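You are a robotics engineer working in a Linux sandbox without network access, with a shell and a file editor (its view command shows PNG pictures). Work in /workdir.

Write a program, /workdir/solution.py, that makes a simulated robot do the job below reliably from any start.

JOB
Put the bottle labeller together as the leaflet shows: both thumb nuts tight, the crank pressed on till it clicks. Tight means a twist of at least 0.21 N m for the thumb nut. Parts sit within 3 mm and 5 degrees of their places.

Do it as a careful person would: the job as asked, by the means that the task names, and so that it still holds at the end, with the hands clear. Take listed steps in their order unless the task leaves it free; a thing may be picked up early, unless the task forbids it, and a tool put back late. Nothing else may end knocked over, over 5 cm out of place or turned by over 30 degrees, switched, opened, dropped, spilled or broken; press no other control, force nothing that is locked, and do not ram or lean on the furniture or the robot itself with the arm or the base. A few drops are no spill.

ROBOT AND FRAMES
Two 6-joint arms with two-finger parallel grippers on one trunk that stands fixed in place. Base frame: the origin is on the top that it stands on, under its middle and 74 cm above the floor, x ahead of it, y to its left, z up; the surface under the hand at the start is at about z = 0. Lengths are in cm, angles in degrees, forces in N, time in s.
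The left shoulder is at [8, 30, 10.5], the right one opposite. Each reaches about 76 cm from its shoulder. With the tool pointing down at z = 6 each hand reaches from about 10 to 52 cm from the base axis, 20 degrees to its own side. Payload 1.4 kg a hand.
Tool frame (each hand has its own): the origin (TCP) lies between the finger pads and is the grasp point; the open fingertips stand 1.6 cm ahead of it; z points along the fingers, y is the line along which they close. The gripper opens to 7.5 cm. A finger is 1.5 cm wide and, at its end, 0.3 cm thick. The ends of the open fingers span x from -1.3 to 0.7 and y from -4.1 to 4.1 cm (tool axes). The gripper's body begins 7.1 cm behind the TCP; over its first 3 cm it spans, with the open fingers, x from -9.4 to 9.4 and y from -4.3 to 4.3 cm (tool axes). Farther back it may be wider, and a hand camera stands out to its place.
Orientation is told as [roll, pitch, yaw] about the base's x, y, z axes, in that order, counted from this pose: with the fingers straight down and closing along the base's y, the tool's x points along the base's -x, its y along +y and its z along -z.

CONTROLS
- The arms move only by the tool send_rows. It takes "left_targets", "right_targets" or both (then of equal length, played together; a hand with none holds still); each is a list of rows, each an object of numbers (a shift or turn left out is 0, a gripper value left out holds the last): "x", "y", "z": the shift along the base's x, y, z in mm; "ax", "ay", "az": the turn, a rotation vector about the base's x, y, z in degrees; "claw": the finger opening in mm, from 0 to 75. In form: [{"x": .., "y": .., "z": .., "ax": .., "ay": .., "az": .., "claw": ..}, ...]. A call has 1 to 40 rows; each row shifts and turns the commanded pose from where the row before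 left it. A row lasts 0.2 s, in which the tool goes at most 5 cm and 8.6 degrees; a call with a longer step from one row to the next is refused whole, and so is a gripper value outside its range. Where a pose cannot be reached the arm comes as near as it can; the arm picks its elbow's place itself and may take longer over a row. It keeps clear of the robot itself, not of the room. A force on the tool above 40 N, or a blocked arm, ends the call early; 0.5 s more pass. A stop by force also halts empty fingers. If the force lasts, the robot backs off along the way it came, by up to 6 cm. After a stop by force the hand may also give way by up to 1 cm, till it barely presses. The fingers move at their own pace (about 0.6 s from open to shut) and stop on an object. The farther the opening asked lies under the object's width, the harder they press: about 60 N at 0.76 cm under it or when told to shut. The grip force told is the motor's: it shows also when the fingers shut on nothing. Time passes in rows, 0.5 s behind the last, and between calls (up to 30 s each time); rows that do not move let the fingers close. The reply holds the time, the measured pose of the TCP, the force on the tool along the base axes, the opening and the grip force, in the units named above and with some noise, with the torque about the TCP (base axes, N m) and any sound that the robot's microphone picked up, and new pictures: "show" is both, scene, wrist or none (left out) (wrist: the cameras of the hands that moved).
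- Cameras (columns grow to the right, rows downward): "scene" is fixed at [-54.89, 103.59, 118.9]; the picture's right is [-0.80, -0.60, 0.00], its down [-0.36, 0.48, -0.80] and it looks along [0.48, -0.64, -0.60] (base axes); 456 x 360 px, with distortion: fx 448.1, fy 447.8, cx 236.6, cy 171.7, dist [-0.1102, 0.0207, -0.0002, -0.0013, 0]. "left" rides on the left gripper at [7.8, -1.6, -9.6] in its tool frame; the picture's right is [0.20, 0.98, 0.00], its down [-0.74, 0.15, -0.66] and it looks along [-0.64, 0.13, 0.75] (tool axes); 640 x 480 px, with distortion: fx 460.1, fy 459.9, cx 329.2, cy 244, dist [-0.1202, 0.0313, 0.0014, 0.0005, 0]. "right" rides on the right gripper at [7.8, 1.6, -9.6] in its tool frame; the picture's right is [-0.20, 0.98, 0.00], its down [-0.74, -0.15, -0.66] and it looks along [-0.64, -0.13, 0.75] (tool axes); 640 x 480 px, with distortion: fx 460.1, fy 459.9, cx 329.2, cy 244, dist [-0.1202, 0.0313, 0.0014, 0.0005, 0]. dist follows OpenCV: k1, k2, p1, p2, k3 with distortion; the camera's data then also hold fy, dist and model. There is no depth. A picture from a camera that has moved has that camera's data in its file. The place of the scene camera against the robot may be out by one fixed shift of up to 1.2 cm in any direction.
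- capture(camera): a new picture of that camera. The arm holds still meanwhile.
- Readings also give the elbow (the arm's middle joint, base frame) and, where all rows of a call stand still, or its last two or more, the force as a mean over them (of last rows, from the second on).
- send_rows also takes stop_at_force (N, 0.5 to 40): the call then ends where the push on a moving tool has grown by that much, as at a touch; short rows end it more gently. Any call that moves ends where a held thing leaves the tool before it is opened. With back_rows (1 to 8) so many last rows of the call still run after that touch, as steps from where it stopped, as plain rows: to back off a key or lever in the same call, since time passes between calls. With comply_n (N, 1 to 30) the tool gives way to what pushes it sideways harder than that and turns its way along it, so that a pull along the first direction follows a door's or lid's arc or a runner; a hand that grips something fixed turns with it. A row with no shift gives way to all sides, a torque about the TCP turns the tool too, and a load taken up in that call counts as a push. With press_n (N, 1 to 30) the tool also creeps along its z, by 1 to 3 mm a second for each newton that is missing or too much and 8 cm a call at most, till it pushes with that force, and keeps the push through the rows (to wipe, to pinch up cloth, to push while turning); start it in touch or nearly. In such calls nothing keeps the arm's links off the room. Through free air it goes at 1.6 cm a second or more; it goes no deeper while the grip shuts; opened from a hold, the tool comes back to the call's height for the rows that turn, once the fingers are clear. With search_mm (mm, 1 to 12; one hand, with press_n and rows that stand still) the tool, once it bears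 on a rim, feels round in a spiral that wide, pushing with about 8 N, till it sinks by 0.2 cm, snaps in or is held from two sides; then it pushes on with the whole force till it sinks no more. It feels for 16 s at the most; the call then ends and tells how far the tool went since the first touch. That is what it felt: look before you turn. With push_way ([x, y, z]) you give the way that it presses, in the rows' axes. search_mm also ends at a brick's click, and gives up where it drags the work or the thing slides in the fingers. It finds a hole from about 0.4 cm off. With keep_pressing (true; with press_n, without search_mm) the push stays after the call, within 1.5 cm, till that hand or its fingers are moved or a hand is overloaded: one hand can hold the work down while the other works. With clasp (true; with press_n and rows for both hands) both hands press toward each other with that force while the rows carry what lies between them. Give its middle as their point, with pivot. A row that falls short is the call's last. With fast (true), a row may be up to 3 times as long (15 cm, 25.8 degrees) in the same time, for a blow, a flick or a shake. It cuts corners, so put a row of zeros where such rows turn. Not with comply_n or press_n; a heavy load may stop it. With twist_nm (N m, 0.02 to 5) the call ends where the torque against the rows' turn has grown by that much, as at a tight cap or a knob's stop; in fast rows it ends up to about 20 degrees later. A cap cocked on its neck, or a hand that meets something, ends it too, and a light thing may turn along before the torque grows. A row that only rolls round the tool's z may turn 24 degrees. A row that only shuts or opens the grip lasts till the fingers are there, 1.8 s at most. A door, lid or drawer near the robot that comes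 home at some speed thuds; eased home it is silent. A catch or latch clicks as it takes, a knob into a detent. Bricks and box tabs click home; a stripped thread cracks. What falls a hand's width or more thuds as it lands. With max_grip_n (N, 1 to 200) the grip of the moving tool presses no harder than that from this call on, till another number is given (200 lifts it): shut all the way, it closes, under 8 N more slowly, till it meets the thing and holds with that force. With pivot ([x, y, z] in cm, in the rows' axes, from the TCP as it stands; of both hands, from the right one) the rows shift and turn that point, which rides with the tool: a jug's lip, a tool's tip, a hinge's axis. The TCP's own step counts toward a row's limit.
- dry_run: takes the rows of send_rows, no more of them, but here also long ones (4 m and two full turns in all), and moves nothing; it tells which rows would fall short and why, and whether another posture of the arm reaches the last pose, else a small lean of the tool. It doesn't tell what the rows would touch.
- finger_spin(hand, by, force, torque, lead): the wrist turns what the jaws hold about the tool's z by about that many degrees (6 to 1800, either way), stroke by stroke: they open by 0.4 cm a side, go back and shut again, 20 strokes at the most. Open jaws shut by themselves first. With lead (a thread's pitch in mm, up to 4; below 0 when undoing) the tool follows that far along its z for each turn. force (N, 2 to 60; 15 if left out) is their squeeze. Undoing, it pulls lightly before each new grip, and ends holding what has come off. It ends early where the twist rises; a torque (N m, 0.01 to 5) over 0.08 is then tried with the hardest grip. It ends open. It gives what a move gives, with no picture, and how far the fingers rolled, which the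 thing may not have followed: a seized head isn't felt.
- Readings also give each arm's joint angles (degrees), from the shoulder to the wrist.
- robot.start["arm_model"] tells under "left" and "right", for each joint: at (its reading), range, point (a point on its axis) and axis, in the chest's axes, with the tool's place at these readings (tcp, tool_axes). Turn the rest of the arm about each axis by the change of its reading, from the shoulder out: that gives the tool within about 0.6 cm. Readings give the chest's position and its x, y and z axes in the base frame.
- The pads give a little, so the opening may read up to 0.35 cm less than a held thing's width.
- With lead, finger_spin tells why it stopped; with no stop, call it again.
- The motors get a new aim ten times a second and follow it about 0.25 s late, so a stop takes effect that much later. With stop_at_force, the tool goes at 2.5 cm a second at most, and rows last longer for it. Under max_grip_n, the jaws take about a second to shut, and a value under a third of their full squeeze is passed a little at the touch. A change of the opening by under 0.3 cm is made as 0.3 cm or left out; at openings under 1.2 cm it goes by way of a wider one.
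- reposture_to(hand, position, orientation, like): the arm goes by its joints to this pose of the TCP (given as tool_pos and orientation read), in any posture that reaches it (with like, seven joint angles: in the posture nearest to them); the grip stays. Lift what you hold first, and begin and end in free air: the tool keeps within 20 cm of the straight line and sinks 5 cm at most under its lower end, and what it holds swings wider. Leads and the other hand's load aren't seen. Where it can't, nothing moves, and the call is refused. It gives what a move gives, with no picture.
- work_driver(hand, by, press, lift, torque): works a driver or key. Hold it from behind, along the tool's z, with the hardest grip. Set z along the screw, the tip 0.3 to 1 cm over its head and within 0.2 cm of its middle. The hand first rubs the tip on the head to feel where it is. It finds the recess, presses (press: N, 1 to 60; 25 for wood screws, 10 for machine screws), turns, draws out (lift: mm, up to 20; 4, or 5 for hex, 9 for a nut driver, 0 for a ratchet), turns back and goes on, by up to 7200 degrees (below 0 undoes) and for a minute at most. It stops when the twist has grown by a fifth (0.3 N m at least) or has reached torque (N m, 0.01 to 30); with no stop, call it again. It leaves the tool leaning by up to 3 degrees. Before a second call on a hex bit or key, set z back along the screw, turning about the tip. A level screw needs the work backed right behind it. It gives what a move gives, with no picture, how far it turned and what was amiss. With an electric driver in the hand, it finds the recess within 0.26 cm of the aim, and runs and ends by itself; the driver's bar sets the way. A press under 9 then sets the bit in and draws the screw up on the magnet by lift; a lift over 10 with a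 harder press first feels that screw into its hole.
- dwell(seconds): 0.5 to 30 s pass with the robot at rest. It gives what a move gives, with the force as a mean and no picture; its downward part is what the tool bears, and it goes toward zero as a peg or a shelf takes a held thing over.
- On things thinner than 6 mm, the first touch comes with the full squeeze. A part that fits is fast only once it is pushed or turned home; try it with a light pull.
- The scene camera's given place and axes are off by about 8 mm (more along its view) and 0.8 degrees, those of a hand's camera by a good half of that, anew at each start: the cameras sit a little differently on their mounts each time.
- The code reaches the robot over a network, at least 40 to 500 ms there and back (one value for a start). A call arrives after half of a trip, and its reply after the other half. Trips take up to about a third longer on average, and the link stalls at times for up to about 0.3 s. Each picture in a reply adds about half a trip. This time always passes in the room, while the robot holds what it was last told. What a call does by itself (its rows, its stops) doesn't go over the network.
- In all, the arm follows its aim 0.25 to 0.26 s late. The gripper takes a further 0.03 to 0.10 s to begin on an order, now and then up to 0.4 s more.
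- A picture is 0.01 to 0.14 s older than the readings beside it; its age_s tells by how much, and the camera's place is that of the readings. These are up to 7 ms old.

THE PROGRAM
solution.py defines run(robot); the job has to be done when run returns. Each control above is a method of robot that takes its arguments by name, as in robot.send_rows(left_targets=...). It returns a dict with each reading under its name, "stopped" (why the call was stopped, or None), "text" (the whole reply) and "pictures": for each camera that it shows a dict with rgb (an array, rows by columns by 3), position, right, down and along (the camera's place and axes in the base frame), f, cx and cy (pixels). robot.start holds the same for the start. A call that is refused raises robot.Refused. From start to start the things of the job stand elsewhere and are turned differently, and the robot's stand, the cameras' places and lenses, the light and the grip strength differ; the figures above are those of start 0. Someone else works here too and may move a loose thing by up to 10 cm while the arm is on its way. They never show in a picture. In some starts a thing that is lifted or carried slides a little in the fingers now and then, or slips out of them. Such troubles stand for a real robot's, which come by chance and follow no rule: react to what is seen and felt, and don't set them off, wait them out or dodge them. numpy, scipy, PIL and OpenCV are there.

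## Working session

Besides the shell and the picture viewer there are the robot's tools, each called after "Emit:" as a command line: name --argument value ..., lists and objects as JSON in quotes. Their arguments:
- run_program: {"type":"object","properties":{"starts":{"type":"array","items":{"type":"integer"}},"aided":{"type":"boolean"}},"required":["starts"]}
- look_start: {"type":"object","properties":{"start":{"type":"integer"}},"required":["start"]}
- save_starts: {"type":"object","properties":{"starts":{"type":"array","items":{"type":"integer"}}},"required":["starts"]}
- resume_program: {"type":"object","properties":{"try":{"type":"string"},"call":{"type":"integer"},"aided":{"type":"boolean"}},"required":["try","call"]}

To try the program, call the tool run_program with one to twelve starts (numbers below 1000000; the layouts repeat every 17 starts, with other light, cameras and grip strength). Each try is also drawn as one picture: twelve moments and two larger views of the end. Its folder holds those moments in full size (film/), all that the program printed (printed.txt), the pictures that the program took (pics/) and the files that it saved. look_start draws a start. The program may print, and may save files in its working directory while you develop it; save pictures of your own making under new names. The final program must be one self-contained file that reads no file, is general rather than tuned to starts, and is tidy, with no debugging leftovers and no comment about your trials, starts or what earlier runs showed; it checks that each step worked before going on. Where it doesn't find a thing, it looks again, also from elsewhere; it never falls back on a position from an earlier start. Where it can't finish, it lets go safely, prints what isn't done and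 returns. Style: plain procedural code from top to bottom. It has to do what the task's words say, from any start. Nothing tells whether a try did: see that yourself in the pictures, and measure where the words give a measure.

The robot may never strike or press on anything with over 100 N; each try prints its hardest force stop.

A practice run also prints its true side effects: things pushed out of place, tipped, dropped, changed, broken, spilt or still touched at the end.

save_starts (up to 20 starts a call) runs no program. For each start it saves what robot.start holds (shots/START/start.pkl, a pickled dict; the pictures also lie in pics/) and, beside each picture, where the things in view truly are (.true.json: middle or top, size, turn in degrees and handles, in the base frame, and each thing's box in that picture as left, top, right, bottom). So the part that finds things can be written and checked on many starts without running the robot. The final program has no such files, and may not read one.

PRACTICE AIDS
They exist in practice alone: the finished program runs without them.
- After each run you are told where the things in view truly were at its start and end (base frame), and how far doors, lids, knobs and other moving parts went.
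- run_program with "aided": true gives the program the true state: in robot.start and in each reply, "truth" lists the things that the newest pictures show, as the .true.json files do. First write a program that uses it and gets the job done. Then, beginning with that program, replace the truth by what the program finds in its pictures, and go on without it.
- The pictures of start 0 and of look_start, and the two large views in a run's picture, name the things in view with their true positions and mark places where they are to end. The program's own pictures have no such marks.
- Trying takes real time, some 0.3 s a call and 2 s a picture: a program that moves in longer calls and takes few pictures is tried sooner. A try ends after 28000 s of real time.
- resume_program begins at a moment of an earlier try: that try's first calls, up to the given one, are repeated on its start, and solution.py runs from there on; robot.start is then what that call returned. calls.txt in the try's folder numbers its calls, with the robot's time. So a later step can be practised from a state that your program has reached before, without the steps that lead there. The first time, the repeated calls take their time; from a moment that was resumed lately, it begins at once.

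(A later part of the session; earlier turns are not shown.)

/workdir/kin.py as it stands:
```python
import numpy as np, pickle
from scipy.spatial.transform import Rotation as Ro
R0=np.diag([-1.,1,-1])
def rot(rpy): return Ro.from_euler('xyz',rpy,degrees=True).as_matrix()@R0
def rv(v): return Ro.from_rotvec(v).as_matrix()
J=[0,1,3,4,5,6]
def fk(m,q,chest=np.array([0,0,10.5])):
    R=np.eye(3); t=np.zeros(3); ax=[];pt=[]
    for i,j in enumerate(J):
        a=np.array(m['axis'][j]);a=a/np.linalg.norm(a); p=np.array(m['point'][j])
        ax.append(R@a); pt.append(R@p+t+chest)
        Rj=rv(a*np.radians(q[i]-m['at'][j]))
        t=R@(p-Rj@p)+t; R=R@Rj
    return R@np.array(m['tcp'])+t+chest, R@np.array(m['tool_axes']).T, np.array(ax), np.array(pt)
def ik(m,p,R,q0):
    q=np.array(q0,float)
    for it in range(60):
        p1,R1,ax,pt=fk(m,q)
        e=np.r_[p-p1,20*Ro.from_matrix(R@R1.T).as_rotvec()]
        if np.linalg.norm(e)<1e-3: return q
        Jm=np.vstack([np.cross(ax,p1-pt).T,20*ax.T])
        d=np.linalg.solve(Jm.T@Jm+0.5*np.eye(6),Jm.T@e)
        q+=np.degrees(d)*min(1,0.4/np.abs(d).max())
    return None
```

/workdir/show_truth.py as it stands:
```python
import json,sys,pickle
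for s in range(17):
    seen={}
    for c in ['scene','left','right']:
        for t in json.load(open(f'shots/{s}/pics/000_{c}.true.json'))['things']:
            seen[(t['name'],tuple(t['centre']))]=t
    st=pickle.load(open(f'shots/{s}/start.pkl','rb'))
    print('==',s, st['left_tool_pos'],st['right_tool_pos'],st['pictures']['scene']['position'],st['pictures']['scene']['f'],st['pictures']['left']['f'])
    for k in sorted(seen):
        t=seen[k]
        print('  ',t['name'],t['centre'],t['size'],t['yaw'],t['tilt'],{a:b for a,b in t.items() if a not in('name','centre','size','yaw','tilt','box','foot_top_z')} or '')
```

Emit:
run_program --starts '[0]' --aided true

```text
start 0: the program ran to its end; ended at 98 s after 68 calls; force stops 0; side effects: none; picture: runs/004_start0/film.png
truly, at the start (base frame, cm): reel plate middle [48.3, 25.6, 1.8], turned -165.0 degrees; label reel middle [24.9, 24.9, 3.1], turned -79.0 degrees; reel cover middle [45.1, 11.8, 1.9], turned -1.0 degrees; guide roller middle [33.8, -33.8, 3.3], turned -133.0 degrees; guide roller middle [48.4, -41.1, 2.5], turned -111.0 degrees; press roller middle [23.8, -55.2, 3.3], turned -72.0 degrees; bridge bar middle [23.6, -43.7, 2.0], turned -87.0 degrees; peel plate middle [40.6, -53.9, 3.6], turned -87.0 degrees; winding spool middle [35.4, -42.9, 3.5], turned -169.0 degrees; thumb nut middle [38.7, 28.3, 1.2], turned 111.0 degrees; crank middle [45.9, -57.9, 1.5], turned -98.0 degrees; parts board middle [32.7, -45.3, 1.1], turned -87.0 degrees; parts board middle [34.5, 14.9, 0.4], turned -92.0 degrees; labeller deck middle [34.5, -15.0, 4.8], turned -90.0 degrees; leaflet middle [60.9, -6.9, 13.3], turned -89.0 degrees
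truly, at the end (base frame, cm): reel plate middle [48.3, 25.6, 1.8], turned -165.0 degrees; label reel middle [24.9, 24.9, 3.1], turned -79.0 degrees; reel cover middle [45.1, 11.8, 1.9], turned -1.0 degrees; guide roller middle [33.8, -33.8, 3.3], turned -133.0 degrees; guide roller middle [48.4, -41.1, 2.5], turned -111.0 degrees; press roller middle [23.8, -55.2, 3.3], turned -72.0 degrees; bridge bar middle [23.6, -43.7, 2.0], turned -87.0 degrees; peel plate middle [40.6, -53.9, 3.6], turned -87.0 degrees; winding spool middle [35.4, -42.9, 3.5], turned -169.0 degrees; thumb nut middle [38.7, 28.3, 1.2], turned 111.0 degrees; crank middle [45.9, -57.9, 1.5], turned -98.0 degrees; labeller deck middle [34.5, -15.0, 4.8], turned -90.0 degrees; parts board middle [34.5, 14.9, 0.4], turned -92.0 degrees; leaflet middle [60.9, -6.9, 13.3], turned -89.0 degrees; parts board middle [32.7, -45.3, 1.1], turned -87.0 degrees
[]
50 {'z': 1} right [29.81, -19.36, 12.43] [-0.2, 1.1, -0.8] F [0.6, 0.5, -1.3] q [20.5, 7.4, 0.0, 97.1, 76.7, 89.8, 21.2] []
51 {'z': 1} right [29.76, -19.35, 12.52] [-0.3, 1.2, -0.8] F [0.9, -0.2, 0.4] q [20.5, 7.3, 0.0, 96.9, 77.0, 89.8, 21.2] []
52 {'z': 1} right [29.79, -19.37, 12.63] [-0.3, 1.2, -0.8] F [-0.4, 0.1, -1.4] q [20.5, 7.3, 0.0, 96.7, 77.1, 89.8, 21.2] []
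53 {'z': 1} right [29.76, -19.37, 12.74] [-0.3, 1.2, -0.8] F [-0.3, -0.5, -1.1] q [20.5, 7.3, 0.0, 96.4, 77.5, 89.8, 21.2] []
54 {'z': -1} right [29.78, -19.36, 12.74] [-0.3, 1.2, -0.8] F [-0.2, 0.5, -0.1] q [20.5, 7.3, 0.0, 96.4, 77.4, 89.8, 21.2] []
55 {'z': -1} right [29.78, -19.36, 12.74] [-0.2, 1.1, -0.8] F [0.3, 0.7, -0.2] q [20.5, 7.3, 0.0, 96.4, 77.4, 89.8, 21.2] []
56 {'z': -1} right [29.8, -19.36, 12.74] [-0.2, 1.1, -0.8] F [0.4, 0.0, -0.4] q [20.5, 7.3, 0.0, 96.4, 77.4, 89.8, 21.2] []
57 {'z': -1} right [29.94, -19.28, 12.71] [-0.1, 0.8, -0.8] F [0.6, 0.9, 0.4] q [20.5, 7.3, 0.0, 96.5, 77.0, 89.8, 21.2] []
58 {'z': -1} right [29.97, -19.32, 12.67] [-0.1, 0.7, -0.8] F [1.5, 1.0, 1.0] q [20.4, 7.3, 0.0, 96.6, 76.8, 89.8, 21.2] []
59 {'z': -1} right [29.94, -19.34, 12.53] [-0.1, 0.8, -0.8] F [0.7, 0.4, -0.2] q [20.4, 7.3, 0.0, 97.0, 76.5, 89.8, 21.2] []
60 {'z': -1} right [29.87, -19.34, 12.42] [-0.1, 0.8, -0.8] F [0.3, -0.3, 0.6] q [20.4, 7.3, 0.0, 97.2, 76.3, 89.8, 21.2] []
61 {'z': -1} right [29.91, -19.3, 12.39] [-0.1, 0.7, -0.7] F [1.3, 0.0, 0.5] q [20.5, 7.3, 0.0, 97.3, 76.1, 89.8, 21.2] []
62 go [30, -10, 14] [0, 0, 0] right [29.81, -10.13, 13.92] [0.7, -0.3, 0.2] F [-1.1, -0.7, -0.6] q [35.0, 15.7, 0.0, 83.5, 80.2, 89.6, 34.8] []
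63 go [36, 24, 12] [0, 0, 0] left [36.19, 24.01, 11.71] [-0.2, 0.6, -0.1] F [1.2, 0.7, 0.5] q [9.7, 17.8, 0.0, 85.8, 76.9, 89.7, 9.6] []
64 go [27, 24, 12] [0, 0, 0] left [27.12, 24.2, 11.85] [-0.3, 0.4, 0.0] F [1.4, 0.1, -0.4] q [12.6, -1.9, 0.0, 108.0, 74.2, 89.6, 12.5] []
65 go [40, 12, 12] [0, 0, 0] left [40.22, 12.02, 12.27] [-0.7, -0.4, 0.0] F [-1.9, 1.3, -1.2] q [24.8, 35.9, 0.0, 57.7, 85.7, 89.5, 24.7] []
66 go [30, 12, 14] [-40, 0, -90] left [39.09, 11.84, 12.16] [-5.0, 2.5, -12.0] F [0.7, 0.0, 0.2] q [24.9, 36.2, 0.0, 58.2, 86.9, 84.5, 12.9] ['left hand out of reach, approached as far as the arm can: row 3 (row 3: joint 4 at its end (1 is at the shoulder); short by 0.7 cm and 7.0 degrees)']
67 go [30, 14, 16] [0, -45, -90] left [29.68, 14.01, 15.93] [0.6, -43.4, -90.6] F [1.6, -0.5, 0.6] q [18.2, -9.6, 0.0, 109.8, 63.2, 49.3, -66.0] []
```

```bash
cd /workdir; head -50 runs/004_start0/printed.txt | cut -c1-170; cat > mont.py <<'E'
import sys,pickle,cv2,numpy as np
def load(run): return pickle.load(open(f'runs/{run}/log.pkl','rb'))
def pic(r,c=None):
    ps=r['pictures']; c=c or [k for k in ps if k!='scene'][0]
    return ps[c]
def mont(ims,cols=3,out='pics/m.png',gain=1.3):
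    h=max(i.shape[0] for i in ims);w=max(i.shape[1] for i in ims)
    ims=[cv2.copyMakeBorder(i,0,h-i.shape[0],0,w-i.shape[1],cv2.BORDER_CONSTANT) for i in ims]
    while len(ims)%cols: ims.append(ims[0]*0)
    m=np.vstack([np.hstack(ims[i:i+cols]) for i in range(0,len(ims),cols)])
    cv2.imwrite(out,np.clip(m[...,::-1]*float(gain),0,255).astype(np.uint8))
if __name__=='__main__':
    L=load(sys.argv[1]); ims=[]
    for i in sys.argv[2:]:
        im=pic(L[int(i)])['rgb'].copy(); cv2.putText(im,i,(5,20),0,0.7,(255,255,0),2); ims.append(im)
    mont(ims)
E
python3 mont.py 004_start0 0 1 2 3 4 5 6 7 8
```

```text
0 go [26, -45, 15] [0, 0, 0] right [26.01, -44.95, 14.76] [-0.1, 0.2, 0.2] F [0.8, -1.0, 0.5] q [-31.3, 3.3, 0.0, 96.1, 80.8, 90.2, -31.5] []
1 go [33, -40, 12] [0, 0, 0] right [32.54, -40.11, 12.11] [0.0, 0.1, 0.2] F [-1.4, 0.7, 0.0] q [-18.1, 11.7, 0.0, 92.6, 75.8, 90.0, -18.3] []
2 go [42, -42, 10] [0, 0, 0] right [41.77, -42.02, 10.06] [-0.1, -0.5, 0.2] F [-2.1, 0.2, -0.8] q [-16.7, 33.5, 0.0, 66.6, 79.4, 90.0, -16.8] []
3 go [42, -53, 10] [0, 0, 0] right [41.8, -51.99, 10.16] [-0.4, -0.5, -0.3] F [-3.4, 2.4, -1.2] q [-28.6, 45.7, 0.0, 46.0, 87.7, 90.2, -28.3] ['right hand out of reach, a
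4 go [44, -52, 8] [0, 0, -40] right [42.59, -51.77, 9.33] [-0.4, -0.9, -12.7] F [-1.9, 0.8, -1.5] q [-29.1, 48.3, 0.0, 43.2, 87.5, 90.1, -16.3] ['right hand out of reach,
5 go [36, -40, 14] [0, 0, 0] right [36.08, -40.38, 13.26] [0.4, 0.8, -0.5] F [1.9, -0.3, -0.3] q [-16.9, 20.5, 0.0, 78.8, 81.6, 89.9, -16.4] []
6 go [34, -20, 14] [0, 0, 0] right [33.51, -19.99, 13.77] [0.6, 0.3, -0.3] F [-0.8, -0.6, -0.7] q [17.0, 13.8, 0.0, 86.2, 80.1, 89.3, 17.3] []
7 go [39, -19, 12] [0, 0, 0] right [38.64, -19.11, 11.81] [0.7, 0.2, -0.6] F [-1.8, -1.0, -0.7] q [16.0, 25.6, 0.0, 74.7, 79.7, 89.3, 16.7] []
8 go [36, -8, 13] [0, 0, 20] right [35.56, -8.12, 12.52] [0.5, 0.1, 19.0] F [-0.9, -1.2, -0.6] q [34.4, 32.1, 0.0, 63.3, 84.6, 89.5, 15.4] []
9 go [36, -8, 13] [0, 0, 70] right [35.84, -8.16, 12.17] [0.9, 0.9, 68.6] F [1.4, 1.1, -0.1] q [39.4, 32.7, 0.0, 63.3, 85.2, 89.7, -29.2] []
10 go [36, -19, 13] [0, 0, 80] right [35.93, -18.85, 12.75] [0.5, 0.5, 79.2] F [1.6, 0.7, 0.2] q [26.7, 16.6, 0.0, 85.0, 79.1, 90.1, -52.4] []
11 go [30, -19, 13] [0, 0, -40] right [30.02, -19.09, 12.53] [-0.1, 0.5, -40.1] F [1.5, 0.9, 0.1] q [16.2, 3.2, 0.0, 101.2, 75.9, 89.7, 56.4] []
12 go [36, -19, 13] [0, -25, 0] right [36.04, -19.08, 12.52] [0.7, -24.1, -1.1] F [1.3, 0.4, 1.0] q [21.6, -1.6, 0.0, 106.7, 52.3, 98.4, 20.8] []
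13 go [30, -19, 13] [0, -30, 0] right [30.21, -18.91, 12.77] [0.7, -29.4, -0.4] F [0.5, -0.1, 1.3] q [28.8, -17.3, 0.0, 120.3, 50.5, 103.2, 25.8] []
14 go [30, -19, 13] [0, 0, 0] right [29.8, -19.15, 12.69] [0.0, 0.3, -0.7] F [-1.5, -1.0, -0.4] q [20.9, 6.7, 0.0, 97.1, 76.5, 89.9, 21.6] []
15 {} right [29.81, -19.15, 12.7] [0.0, 0.3, -0.7] F [-1.3, -0.6, -1.1] q [20.9, 6.7, 0.0, 97.1, 76.5, 89.9, 21.6] []
16 {} right [29.81, -19.15, 12.7] [0.0, 0.3, -0.7] F [-0.9, -0.1, -0.6] q [20.9, 6.7, 0.0, 97.1, 76.5, 89.9, 21.6] []
17 {} right [29.82, -19.15, 12.7] [0.0, 0.3, -0.7] F [-0.9, -1.4, -0.9] q [20.9, 6.7, 0.0, 97.1, 76.5, 89.9, 21.6] []
18 {'x': 1} right [29.84, -19.21, 12.7] [0.0, 0.3, -0.7] F [-1.7, -0.9, -1.9] q [20.7, 6.7, 0.0, 97.0, 76.5, 89.9, 21.5] []
19 {'x': 1} right [29.96, -19.19, 12.69] [0.0, 0.3, -0.8] F [-1.1, 0.2, -0.1] q [20.7, 7.0, 0.0, 96.8, 76.5, 89.9, 21.4] []
20 {'x': 1} right [29.98, -19.19, 12.62] [0.0, 0.5, -0.8] F [-1.8, -0.3, -1.5] q [20.6, 7.2, 0.0, 96.8, 76.4, 89.9, 21.4] []
21 {'x': 1} right [30.12, -19.16, 12.61] [0.0, 0.4, -0.8] F [-1.8, -0.3, -1.3] q [20.6, 7.5, 0.0, 96.5, 76.5, 89.9, 21.4] []
22 {'x': 1} right [30.19, -19.16, 12.6] [0.0, 0.4, -0.8] F [-1.4, -0.2, -0.2] q [20.6, 7.5, 0.0, 96.3, 76.5, 89.9, 21.4] []
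23 {'x': 1} right [30.21, -19.16, 12.55] [0.0, 0.5, -0.8] F [-1.7, -0.1, 0.1] q [20.6, 7.7, 0.0, 96.3, 76.4, 89.9, 21.4] []
24 {'x': 1} right [30.41, -19.22, 12.55] [0.0, 0.4, -0.8] F [-2.4, 0.5, -0.5] q [20.3, 8.0, 0.0, 95.9, 76.5, 89.9, 21.1] []
25 {'x': 1} right [30.5, -19.19, 12.65] [0.0, 0.3, -0.8] F [-2.5, -0.3, -0.8] q [20.3, 8.1, 0.0, 95.6, 76.6, 89.9, 21.1] []
26 {'x': -1} right [30.48, -19.18, 12.66] [0.0, 0.3, -0.8] F [0.1, 0.0, -0.7] q [20.3, 8.1, 0.0, 95.6, 76.6, 89.9, 21.1] []
27 {'x': -1} right [30.49, -19.18, 12.66] [0.0, 0.3, -0.8] F [-0.3, -0.6, 0.9] q [20.3, 8.1, 0.0, 95.6, 76.6, 89.9, 21.1] []
28 {'x': -1} right [30.48, -19.16, 12.66] [0.0, 0.3, -0.7] F [0.4, 0.5, 0.2] q [20.4, 8.1, 0.0, 95.6, 76.6, 89.9, 21.1] []
29 {'x': -1} right [30.47, -19.16, 12.66] [0.0, 0.3, -0.7] F [-0.1, 0.5, -0.3] q [20.4, 8.1, 0.0, 95.6, 76.6, 89.8, 21.1] []
30 {'x': -1} right [30.4, -19.15, 12.6] [0.0, 0.4, -0.7] F [1.4, 0.5, 0.2] q [20.5, 8.1, 0.0, 95.8, 76.6, 89.8, 21.1] []
31 {'x': -1} right [30.18, -19.25, 12.44] [-0.2, 0.9, -0.6] F [1.5, 0.3, -0.1] q [20.5, 8.0, 0.0, 96.3, 76.5, 89.8, 21.1] []
32 {'x': -1} right [30.06, -19.26, 12.39] [-0.2, 0.9, -0.6] F [1.9, 0.1, 0.2] q [20.5, 7.7, 0.0, 96.8, 76.4, 89.8, 21.1] []
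33 {'x': -1} right [30.05, -19.26, 12.39] [-0.2, 0.9, -0.6] F [1.2, 0.4, -0.1] q [20.5, 7.7, 0.0, 96.8, 76.4, 89.8, 21.1] []
34 {'y': 1} right [30.0, -19.21, 12.41] [-0.2, 0.9, -0.6] F [1.4, -0.2, -0.2] q [20.7, 7.7, 0.0, 96.8, 76.5, 89.8, 21.2] []
35 {'y': 1} right [29.99, -19.2, 12.42] [-0.2, 0.9, -0.5] F [0.5, 0.0, -0.1] q [20.7, 7.7, 0.0, 96.8, 76.5, 89.8, 21.2] []
36 {'y': 1} right [29.94, -19.02, 12.42] [-0.2, 0.9, -0.5] F [1.2, 0.1, -0.1] q [21.0, 7.7, 0.0, 96.7, 76.5, 89.8, 21.5] []
37 {'y': 1} right [29.94, -19.01, 12.42] [-0.2, 0.9, -0.5] F [-0.1, -0.7, -0.6] q [21.0, 7.7, 0.0, 96.7, 76.5, 89.8, 21.5] []
38 {'y': 1} right [29.92, -18.93, 12.43] [-0.2, 0.9, -0.5] F [-0.4, -0.4, -0.4] q [21.2, 7.7, 0.0, 96.7, 76.5, 89.8, 21.7] []
39 {'y': 1} right [29.89, -18.77, 12.45] [-0.1, 0.8, -0.5] F [0.6, 0.2, -1.0] q [21.5, 7.7, 0.0, 96.7, 76.4, 89.8, 22.0] []
40 {'y': -1} right [29.92, -18.82, 12.44] [-0.1, 0.8, -0.6] F [-0.4, 0.1, 0.6] q [21.4, 7.7, 0.0, 96.7, 76.4, 89.8, 22.0] []
41 {'y': -1} right [29.93, -18.86, 12.44] [-0.1, 0.8, -0.7] F [1.3, -0.1, -0.5] q [21.3, 7.7, 0.0, 96.7, 76.4, 89.8, 21.9] []
42 {'y': -1} right [29.93, -18.9, 12.44] [-0.1, 0.8, -0.7] F [0.9, 0.7, -0.9] q [21.2, 7.7, 0.0, 96.7, 76.4, 89.8, 21.9] []
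43 {'y': -1} right [29.99, -19.04, 12.42] [-0.1, 0.8, -0.8] F [1.0, 1.5, 0.8] q [20.9, 7.6, 0.0, 96.7, 76.4, 89.8, 21.7] []
44 {'y': -1} right [29.99, -19.04, 12.42] [-0.1, 0.8, -0.8] F [1.5, 0.4, 0.9] q [20.9, 7.6, 0.0, 96.7, 76.4, 89.8, 21.7] []
45 {'y': -1} right [29.91, -19.07, 12.4] [-0.2, 0.9, -0.8] F [1.5, 1.5, 0.2] q [20.9, 7.5, 0.0, 96.9, 76.4, 89.8, 21.7] []
46 {'y': -1} right [29.91, -19.07, 12.4] [-0.2, 0.9, -0.8] F [1.2, 0.5, 0.6] q [20.9, 7.5, 0.0, 96.9, 76.4, 89.8, 21.7] []
47 {'y': -1} right [29.88, -19.26, 12.39] [-0.2, 0.9, -0.8] F [1.1, 1.2, 0.9] q [20.6, 7.4, 0.0, 97.1, 76.4, 89.8, 21.4] []
48 {'z': 1} right [29.86, -19.28, 12.4] [-0.2, 1.0, -0.8] F [1.3, -0.4, 0.0] q [20.6, 7.4, 0.0, 97.1, 76.5, 89.8, 21.4] []
49 {'z': 1} right [29.79, -19.3, 12.43] [-0.2, 1.1, -0.8] F [-0.8, 0.1, -0.8] q [20.6, 7.4, 0.0, 97.1, 76.6, 89.8, 21.4] []
```

View /workdir/pics/m.png

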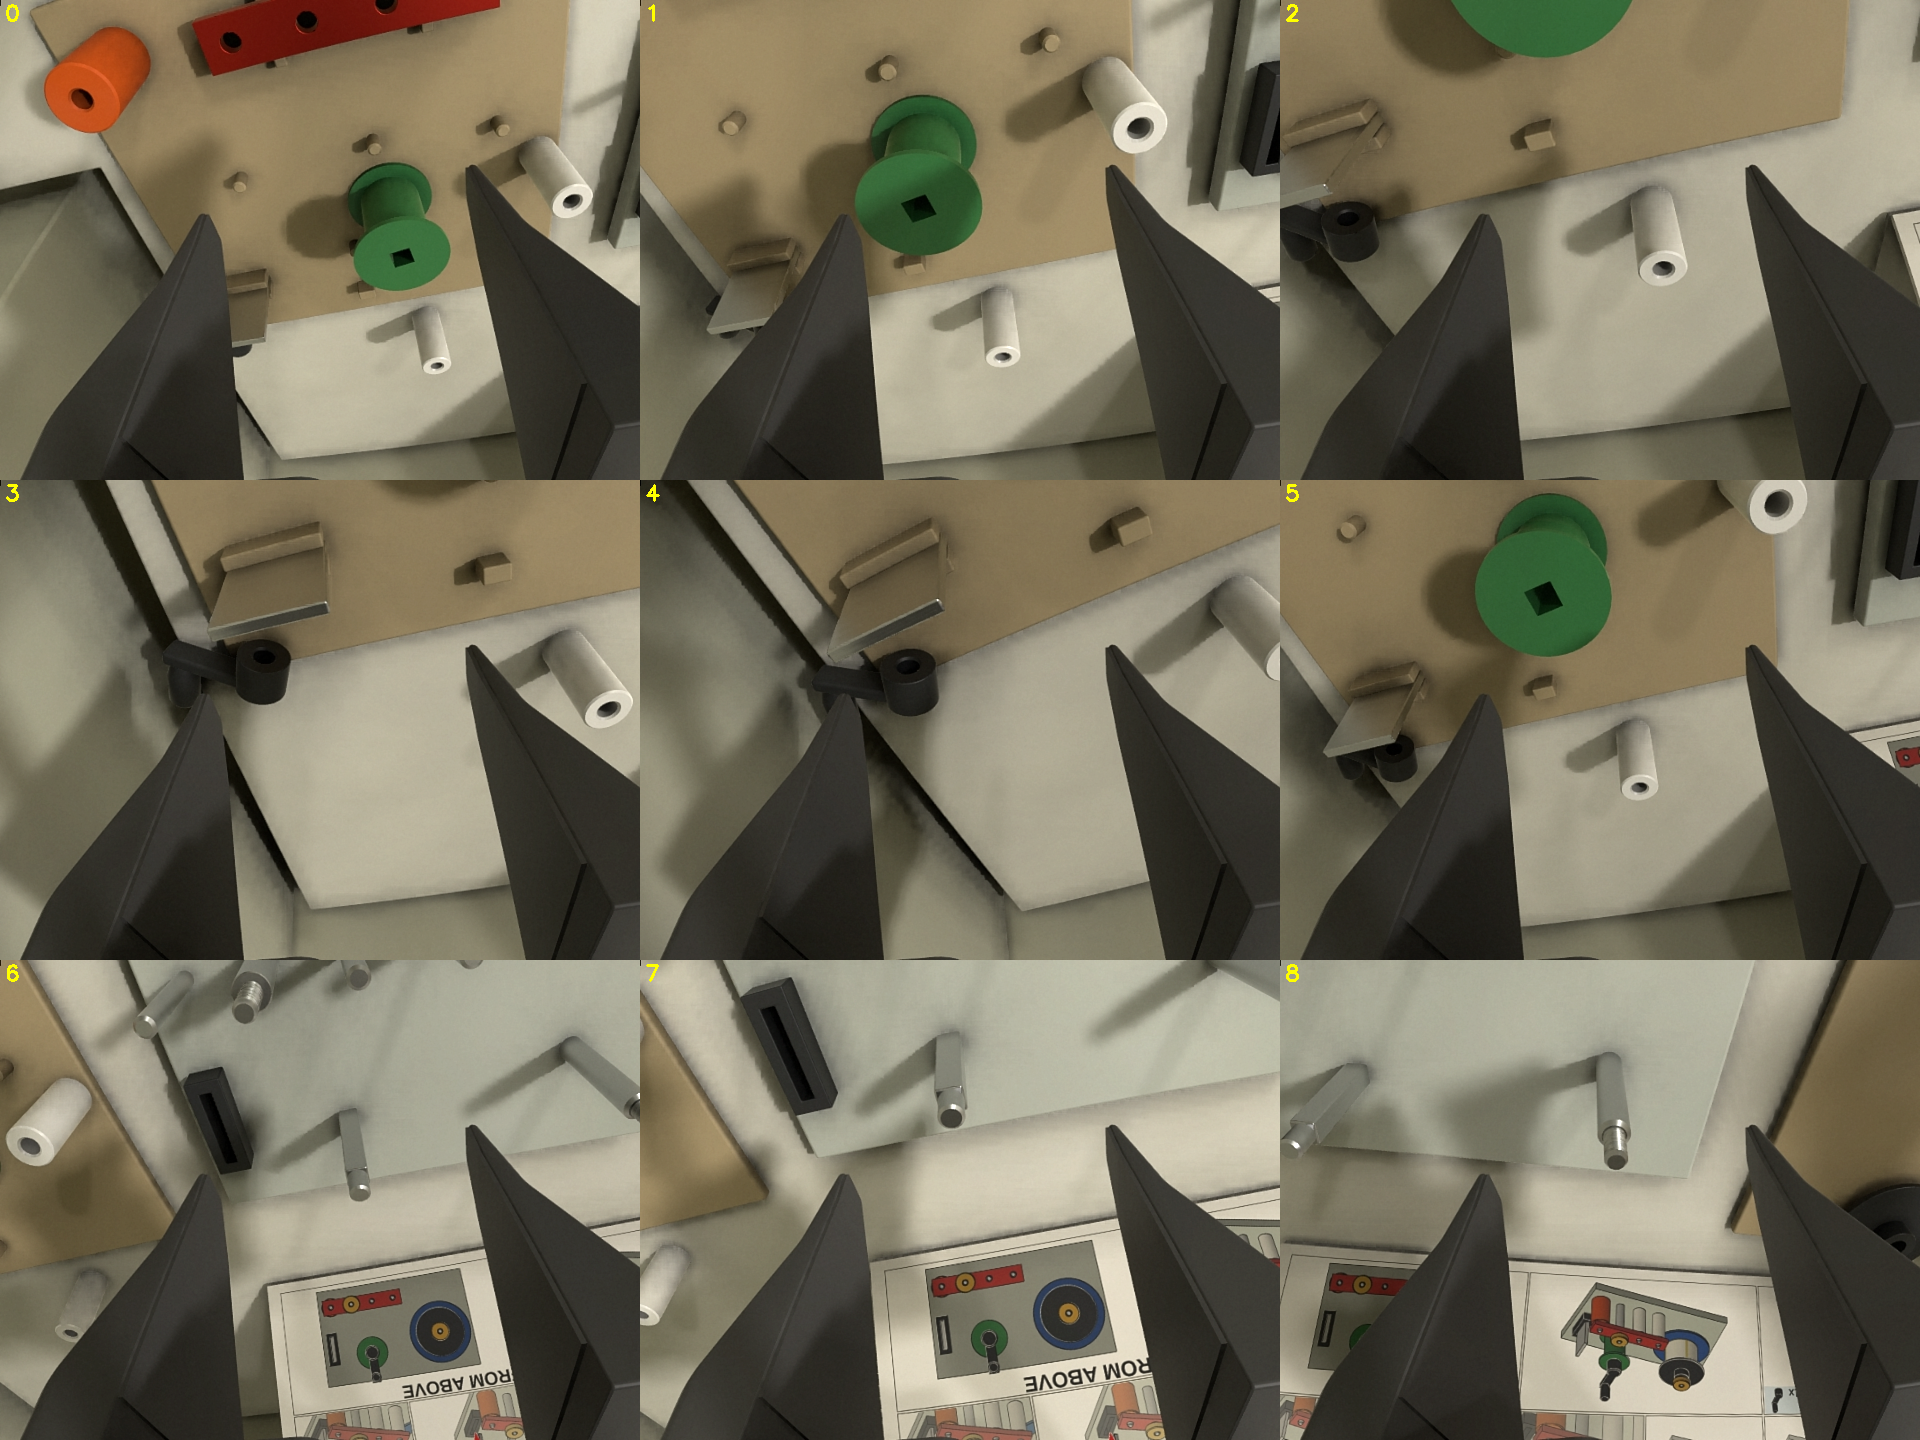

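```bash
cd /workdir; python3 mont.py 004_start0 9 10 11 12 13 14 63 64 65 67
```

```text
(no output)
```

View /workdir/pics/m.png

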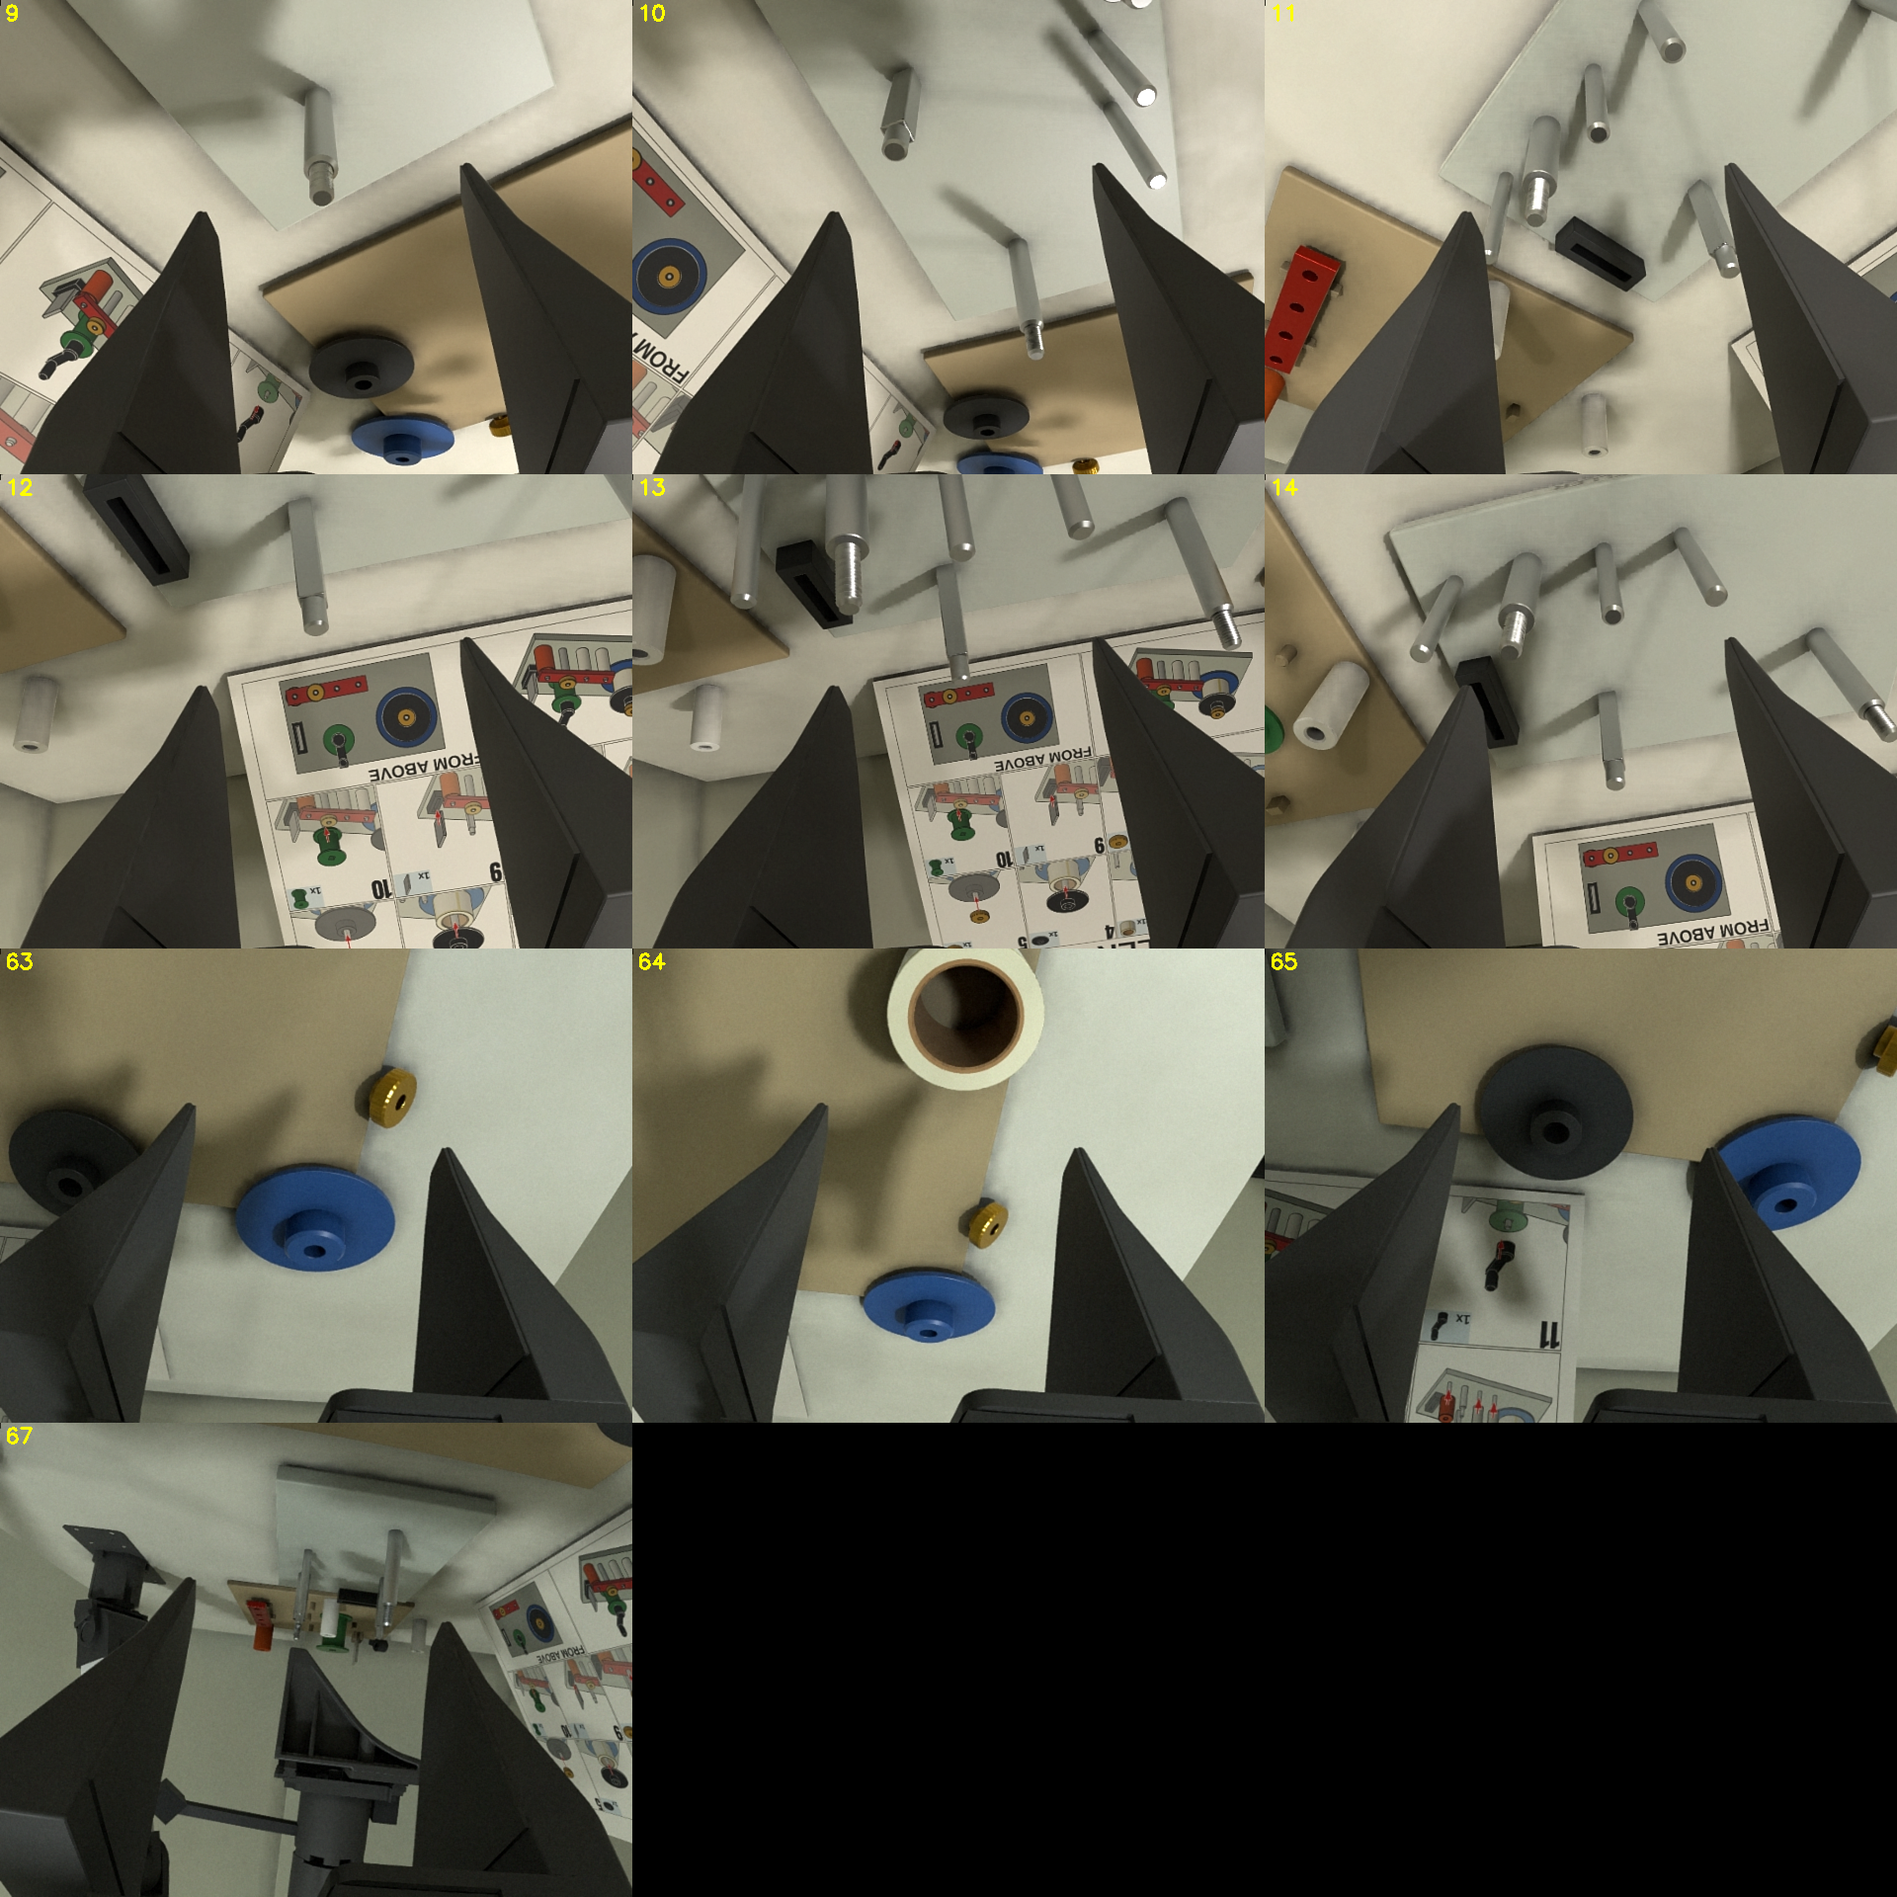

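```bash
cd /workdir; mkdir -p src
cat > vis0.py <<'E'
import numpy as np, cv2
from scipy.spatial.transform import Rotation as Ro
def rv(v): return cv2.Rodrigues(np.asarray(v,float))[0]
W,H=700,530
def view(p):
    K=np.array([[p['f'],0,p['cx']],[0,p.get('fy',p['f']),p['cy']],[0,0,1]])
    N=np.array([[p['f'],0,p['cx']+30],[0,p['f'],p['cy']+25],[0,0,1]])
    mx,my=cv2.initUndistortRectifyMap(K,np.array(p['dist']),None,N,(W,H),cv2.CV_32FC1)
    rgb=cv2.remap(p['rgb'],mx,my,cv2.INTER_CUBIC,borderMode=cv2.BORDER_REPLICATE)
    ok=(mx>2)&(my>2)&(mx<637)&(my<477)
    l=np.log(cv2.GaussianBlur(rgb.astype(np.float32),(0,0),0.8)+20)
    ft=np.dstack([l.mean(2),1.5*(l[...,0]-l[...,1]),1.5*((l[...,0]+l[...,1])/2-l[...,2])])
    R=np.array([p['right'],p['down'],p['along']]).T
    u,_,vt=np.linalg.svd(R)
    return dict(rgb=rgb,ok=ok,ft=ft,f=p['f'],c=N[:2,2],R=u@vt,t=np.array(p['position'],float))
def proj(v,P):
    c=(P-v['t'])@v['R']; return v['f']*c[...,:2]/np.maximum(c[...,2:],0.5)+v['c']
def edges(m,eye,ds=0.25):
    P=[];T=[];I=[]
    def line(a,b,i):
        n=max(2,int(np.linalg.norm(b-a)/ds)); s=(np.arange(n)+.5)/n
        P.append(a+s[:,None]*(b-a)); T.append(np.tile((b-a)/np.linalg.norm(b-a),(n,1))); I.append(np.full(n,i))
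    def ring(x,y,r,z,i):
        n=max(12,int(2*np.pi*r/ds)); a=np.arange(n)*2*np.pi/n
        P.append(np.c_[x+r*np.cos(a),y+r*np.sin(a),np.full(n,z)]); T.append(np.c_[-np.sin(a),np.cos(a),np.zeros(n)]); I.append(np.full(n,i))
    for x,y,r,z0,z1 in m.get('cyl',[]):
        ring(x,y,r,z0,0); ring(x,y,r,z1,0)
        d=np.hypot(eye[0]-x,eye[1]-y)
        if d>r:
            for s in(-1,1):
                a=np.arctan2(eye[1]-y,eye[0]-x)+s*np.arccos(r/d); q=np.array([x+r*np.cos(a),y+r*np.sin(a)])
                line(np.r_[q,z0],np.r_[q,z1],1)
    for x0,x1,y0,y1,z0,z1 in m.get('box',[]):
        for a in(y0,y1):
            for b in(z0,z1): line(np.array([x0,a,b]),np.array([x1,a,b]),2)
        for a in(x0,x1):
            for b in(z0,z1): line(np.array([a,y0,b]),np.array([a,y1,b]),2)
            for b in(y0,y1): line(np.array([a,b,z0]),np.array([a,b,z1]),2)
    for x,y,r,z in m.get('hole',[]): ring(x,y,r,z,3)
    for x0,x1,y0,y1,z in m.get('slot',[]):
        for a in(y0,y1): line(np.array([x0,a,z]),np.array([x1,a,z]),3)
        for a in(x0,x1): line(np.array([a,y0,z]),np.array([a,y1,z]),3)
    P=np.vstack(P);T=np.vstack(T);I=np.concatenate(I)
    return P,T,I
def hidden(m,P,eye,e=0.012):
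    D=eye-P+1e-9; out=np.zeros(len(P),bool)
    for x,y,r,z0,z1 in m.get('cyl',[]):
        p=P[:,:2]-(x,y); a=(D[:,:2]**2).sum(1); b=(p*D[:,:2]).sum(1)/a; q=b*b-((p*p).sum(1)-(r-e)**2)/a
        s=np.sqrt(np.maximum(q,0)); ta=(z0+e-P[:,2])/D[:,2]; tb=(z1-e-P[:,2])/D[:,2]
        out|=(q>0)&(np.maximum(np.maximum(-b-s,np.minimum(ta,tb)),0)<np.minimum(np.minimum(-b+s,np.maximum(ta,tb)),1))
    for bx in m.get('box',[]):
        ta=(np.array(bx[0::2])+e-P)/D; tb=(np.array(bx[1::2])-e-P)/D
        out|=np.maximum(np.minimum(ta,tb).max(1),0)<np.minimum(np.maximum(ta,tb).min(1),1)
    return out
def outline(v,m,R,t,ds=0.25):
    eye=(v['t']-t)@R; P,T,I=edges(m,eye,ds); k=~hidden(m,P,eye)
    P=P[k]@R.T+t; T=T[k]@R.T; u=proj(v,P); d=proj(v,P+0.01*T)-u
    n=np.c_[-d[:,1],d[:,0]]/(np.linalg.norm(d,axis=1)[:,None]+1e-9)
    ui=np.round(u).astype(int); ok=(ui[:,0]>=0)&(ui[:,0]<W)&(ui[:,1]>=0)&(ui[:,1]<H)&(((P-v['t'])@v['R'])[:,2]>2)
    ok[ok]=v['ok'][ui[ok,1],ui[ok,0]]
    return P[ok],u[ok],n[ok],np.nonzero(k)[0][ok]
def match(v,u,n,reach):
    L=int(np.ceil(reach))+2; s=np.arange(-L,L+1,dtype=np.float32); pr=0
    for o in(-1.2,0,1.2):
        q=(u[:,None]+s[None,:,None]*n[:,None]+o*np.c_[n[:,1],-n[:,0]][:,None]).astype(np.float32)
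        pr=pr+cv2.remap(v['ft'],q[...,0],q[...,1],cv2.INTER_LINEAR,borderMode=cv2.BORDER_REPLICATE)/3
    g=np.linalg.norm(pr[:,2:]-pr[:,:-2],axis=2)/2; s=s[2:-2]
    a,b,c=g[:,:-2],g[:,1:-1],g[:,2:]
    sc=np.where((b>=a)&(b>c),b/(b+0.04)*np.exp(-0.5*(s/(0.7*reach))**2),0)
    j=sc.argmax(1); i=np.arange(len(u)); a,b,c=a[i,j],b[i,j],c[i,j]
    return s[j]+np.clip(0.5*(a-c)/(a-2*b+c-1e-9),-.5,.5), np.where(sc[i,j]>0,b*b/(b*b+0.02**2),0)
def jac(v,P,n,about):
    c=(P-v['t'])@v['R']
    g=v['f']/c[:,2:]*np.c_[n,-(n*c[:,:2]).sum(1)/c[:,2]]@v['R'].T
    return np.c_[g,np.cross(P-about,g)]
def fit(v,m,R,t,reaches=(12,8,5,3,2,2),ds=0.25,prior=(1,0.05)):
    for re in reaches:
        P,u,n,_=outline(v,m,R,t,ds); d,w=match(v,u,n,re); about=P.mean(0); Jm=jac(v,P,n,about); x=np.zeros(6)
        for it in range(6):
            r=d-Jm@x; ww=w/(1+(r/(0.3*re))**2)**2
            x=np.linalg.solve(Jm.T@(Jm*ww[:,None])+np.diag(np.repeat(1/np.array(prior)**2,3)),Jm.T@(ww*d))
        dR=rv(x[3:]); R=dR@R; t=dR@(t-about)+about+x[:3]
    return R,t,float((w*np.exp(-0.5*(d-Jm@x)**2)).mean())
def draw(v,items,s=1):
    im=cv2.resize(v['rgb'],None,fx=s,fy=s,interpolation=cv2.INTER_CUBIC)
    for m,R,t in items:
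        _,u,_,_=outline(v,m,R,t,0.12)
        for a in (u+.5)*s-.5: im[min(int(round(a[1])),im.shape[0]-1),min(int(round(a[0])),im.shape[1]-1)]=(255,0,255)
    return im
E
cat > t1.py <<'E'
from vis0 import *; from mont import *
L=load('004_start0')
def deck(p):
    return dict(box=[(-8,8,-12.6,12.6,0,1.2),(-0.5,4.9,-11.9,-10.1,1.2,2.8),(3.1,4.1,-5,-4,1.2,6.8)],
      cyl=[(-5,.4,.4,1.2,7.3),(-5,-3.2,.4,1.2,7.3),(-5,-10.4,.4,1.2,7.3),(-5,-6.8,.7,1.2,6.4),(-5,-6.8,.4,6.4,8.8),(1.8,7.2,.6,1.2,8),(1.8,7.2,.4,8,9.5),(3.6,-4.5,.4,6.8,8)])
m=deck(0)
ims=[]
for i in (6,7,8,10,11,14):
    v=view(pic(L[i])); ims.append(draw(v,[(m,np.eye(3),np.array([34.5,-15,0]))]))
mont(ims)
E
python3 t1.py
```

```text
(no output)
```

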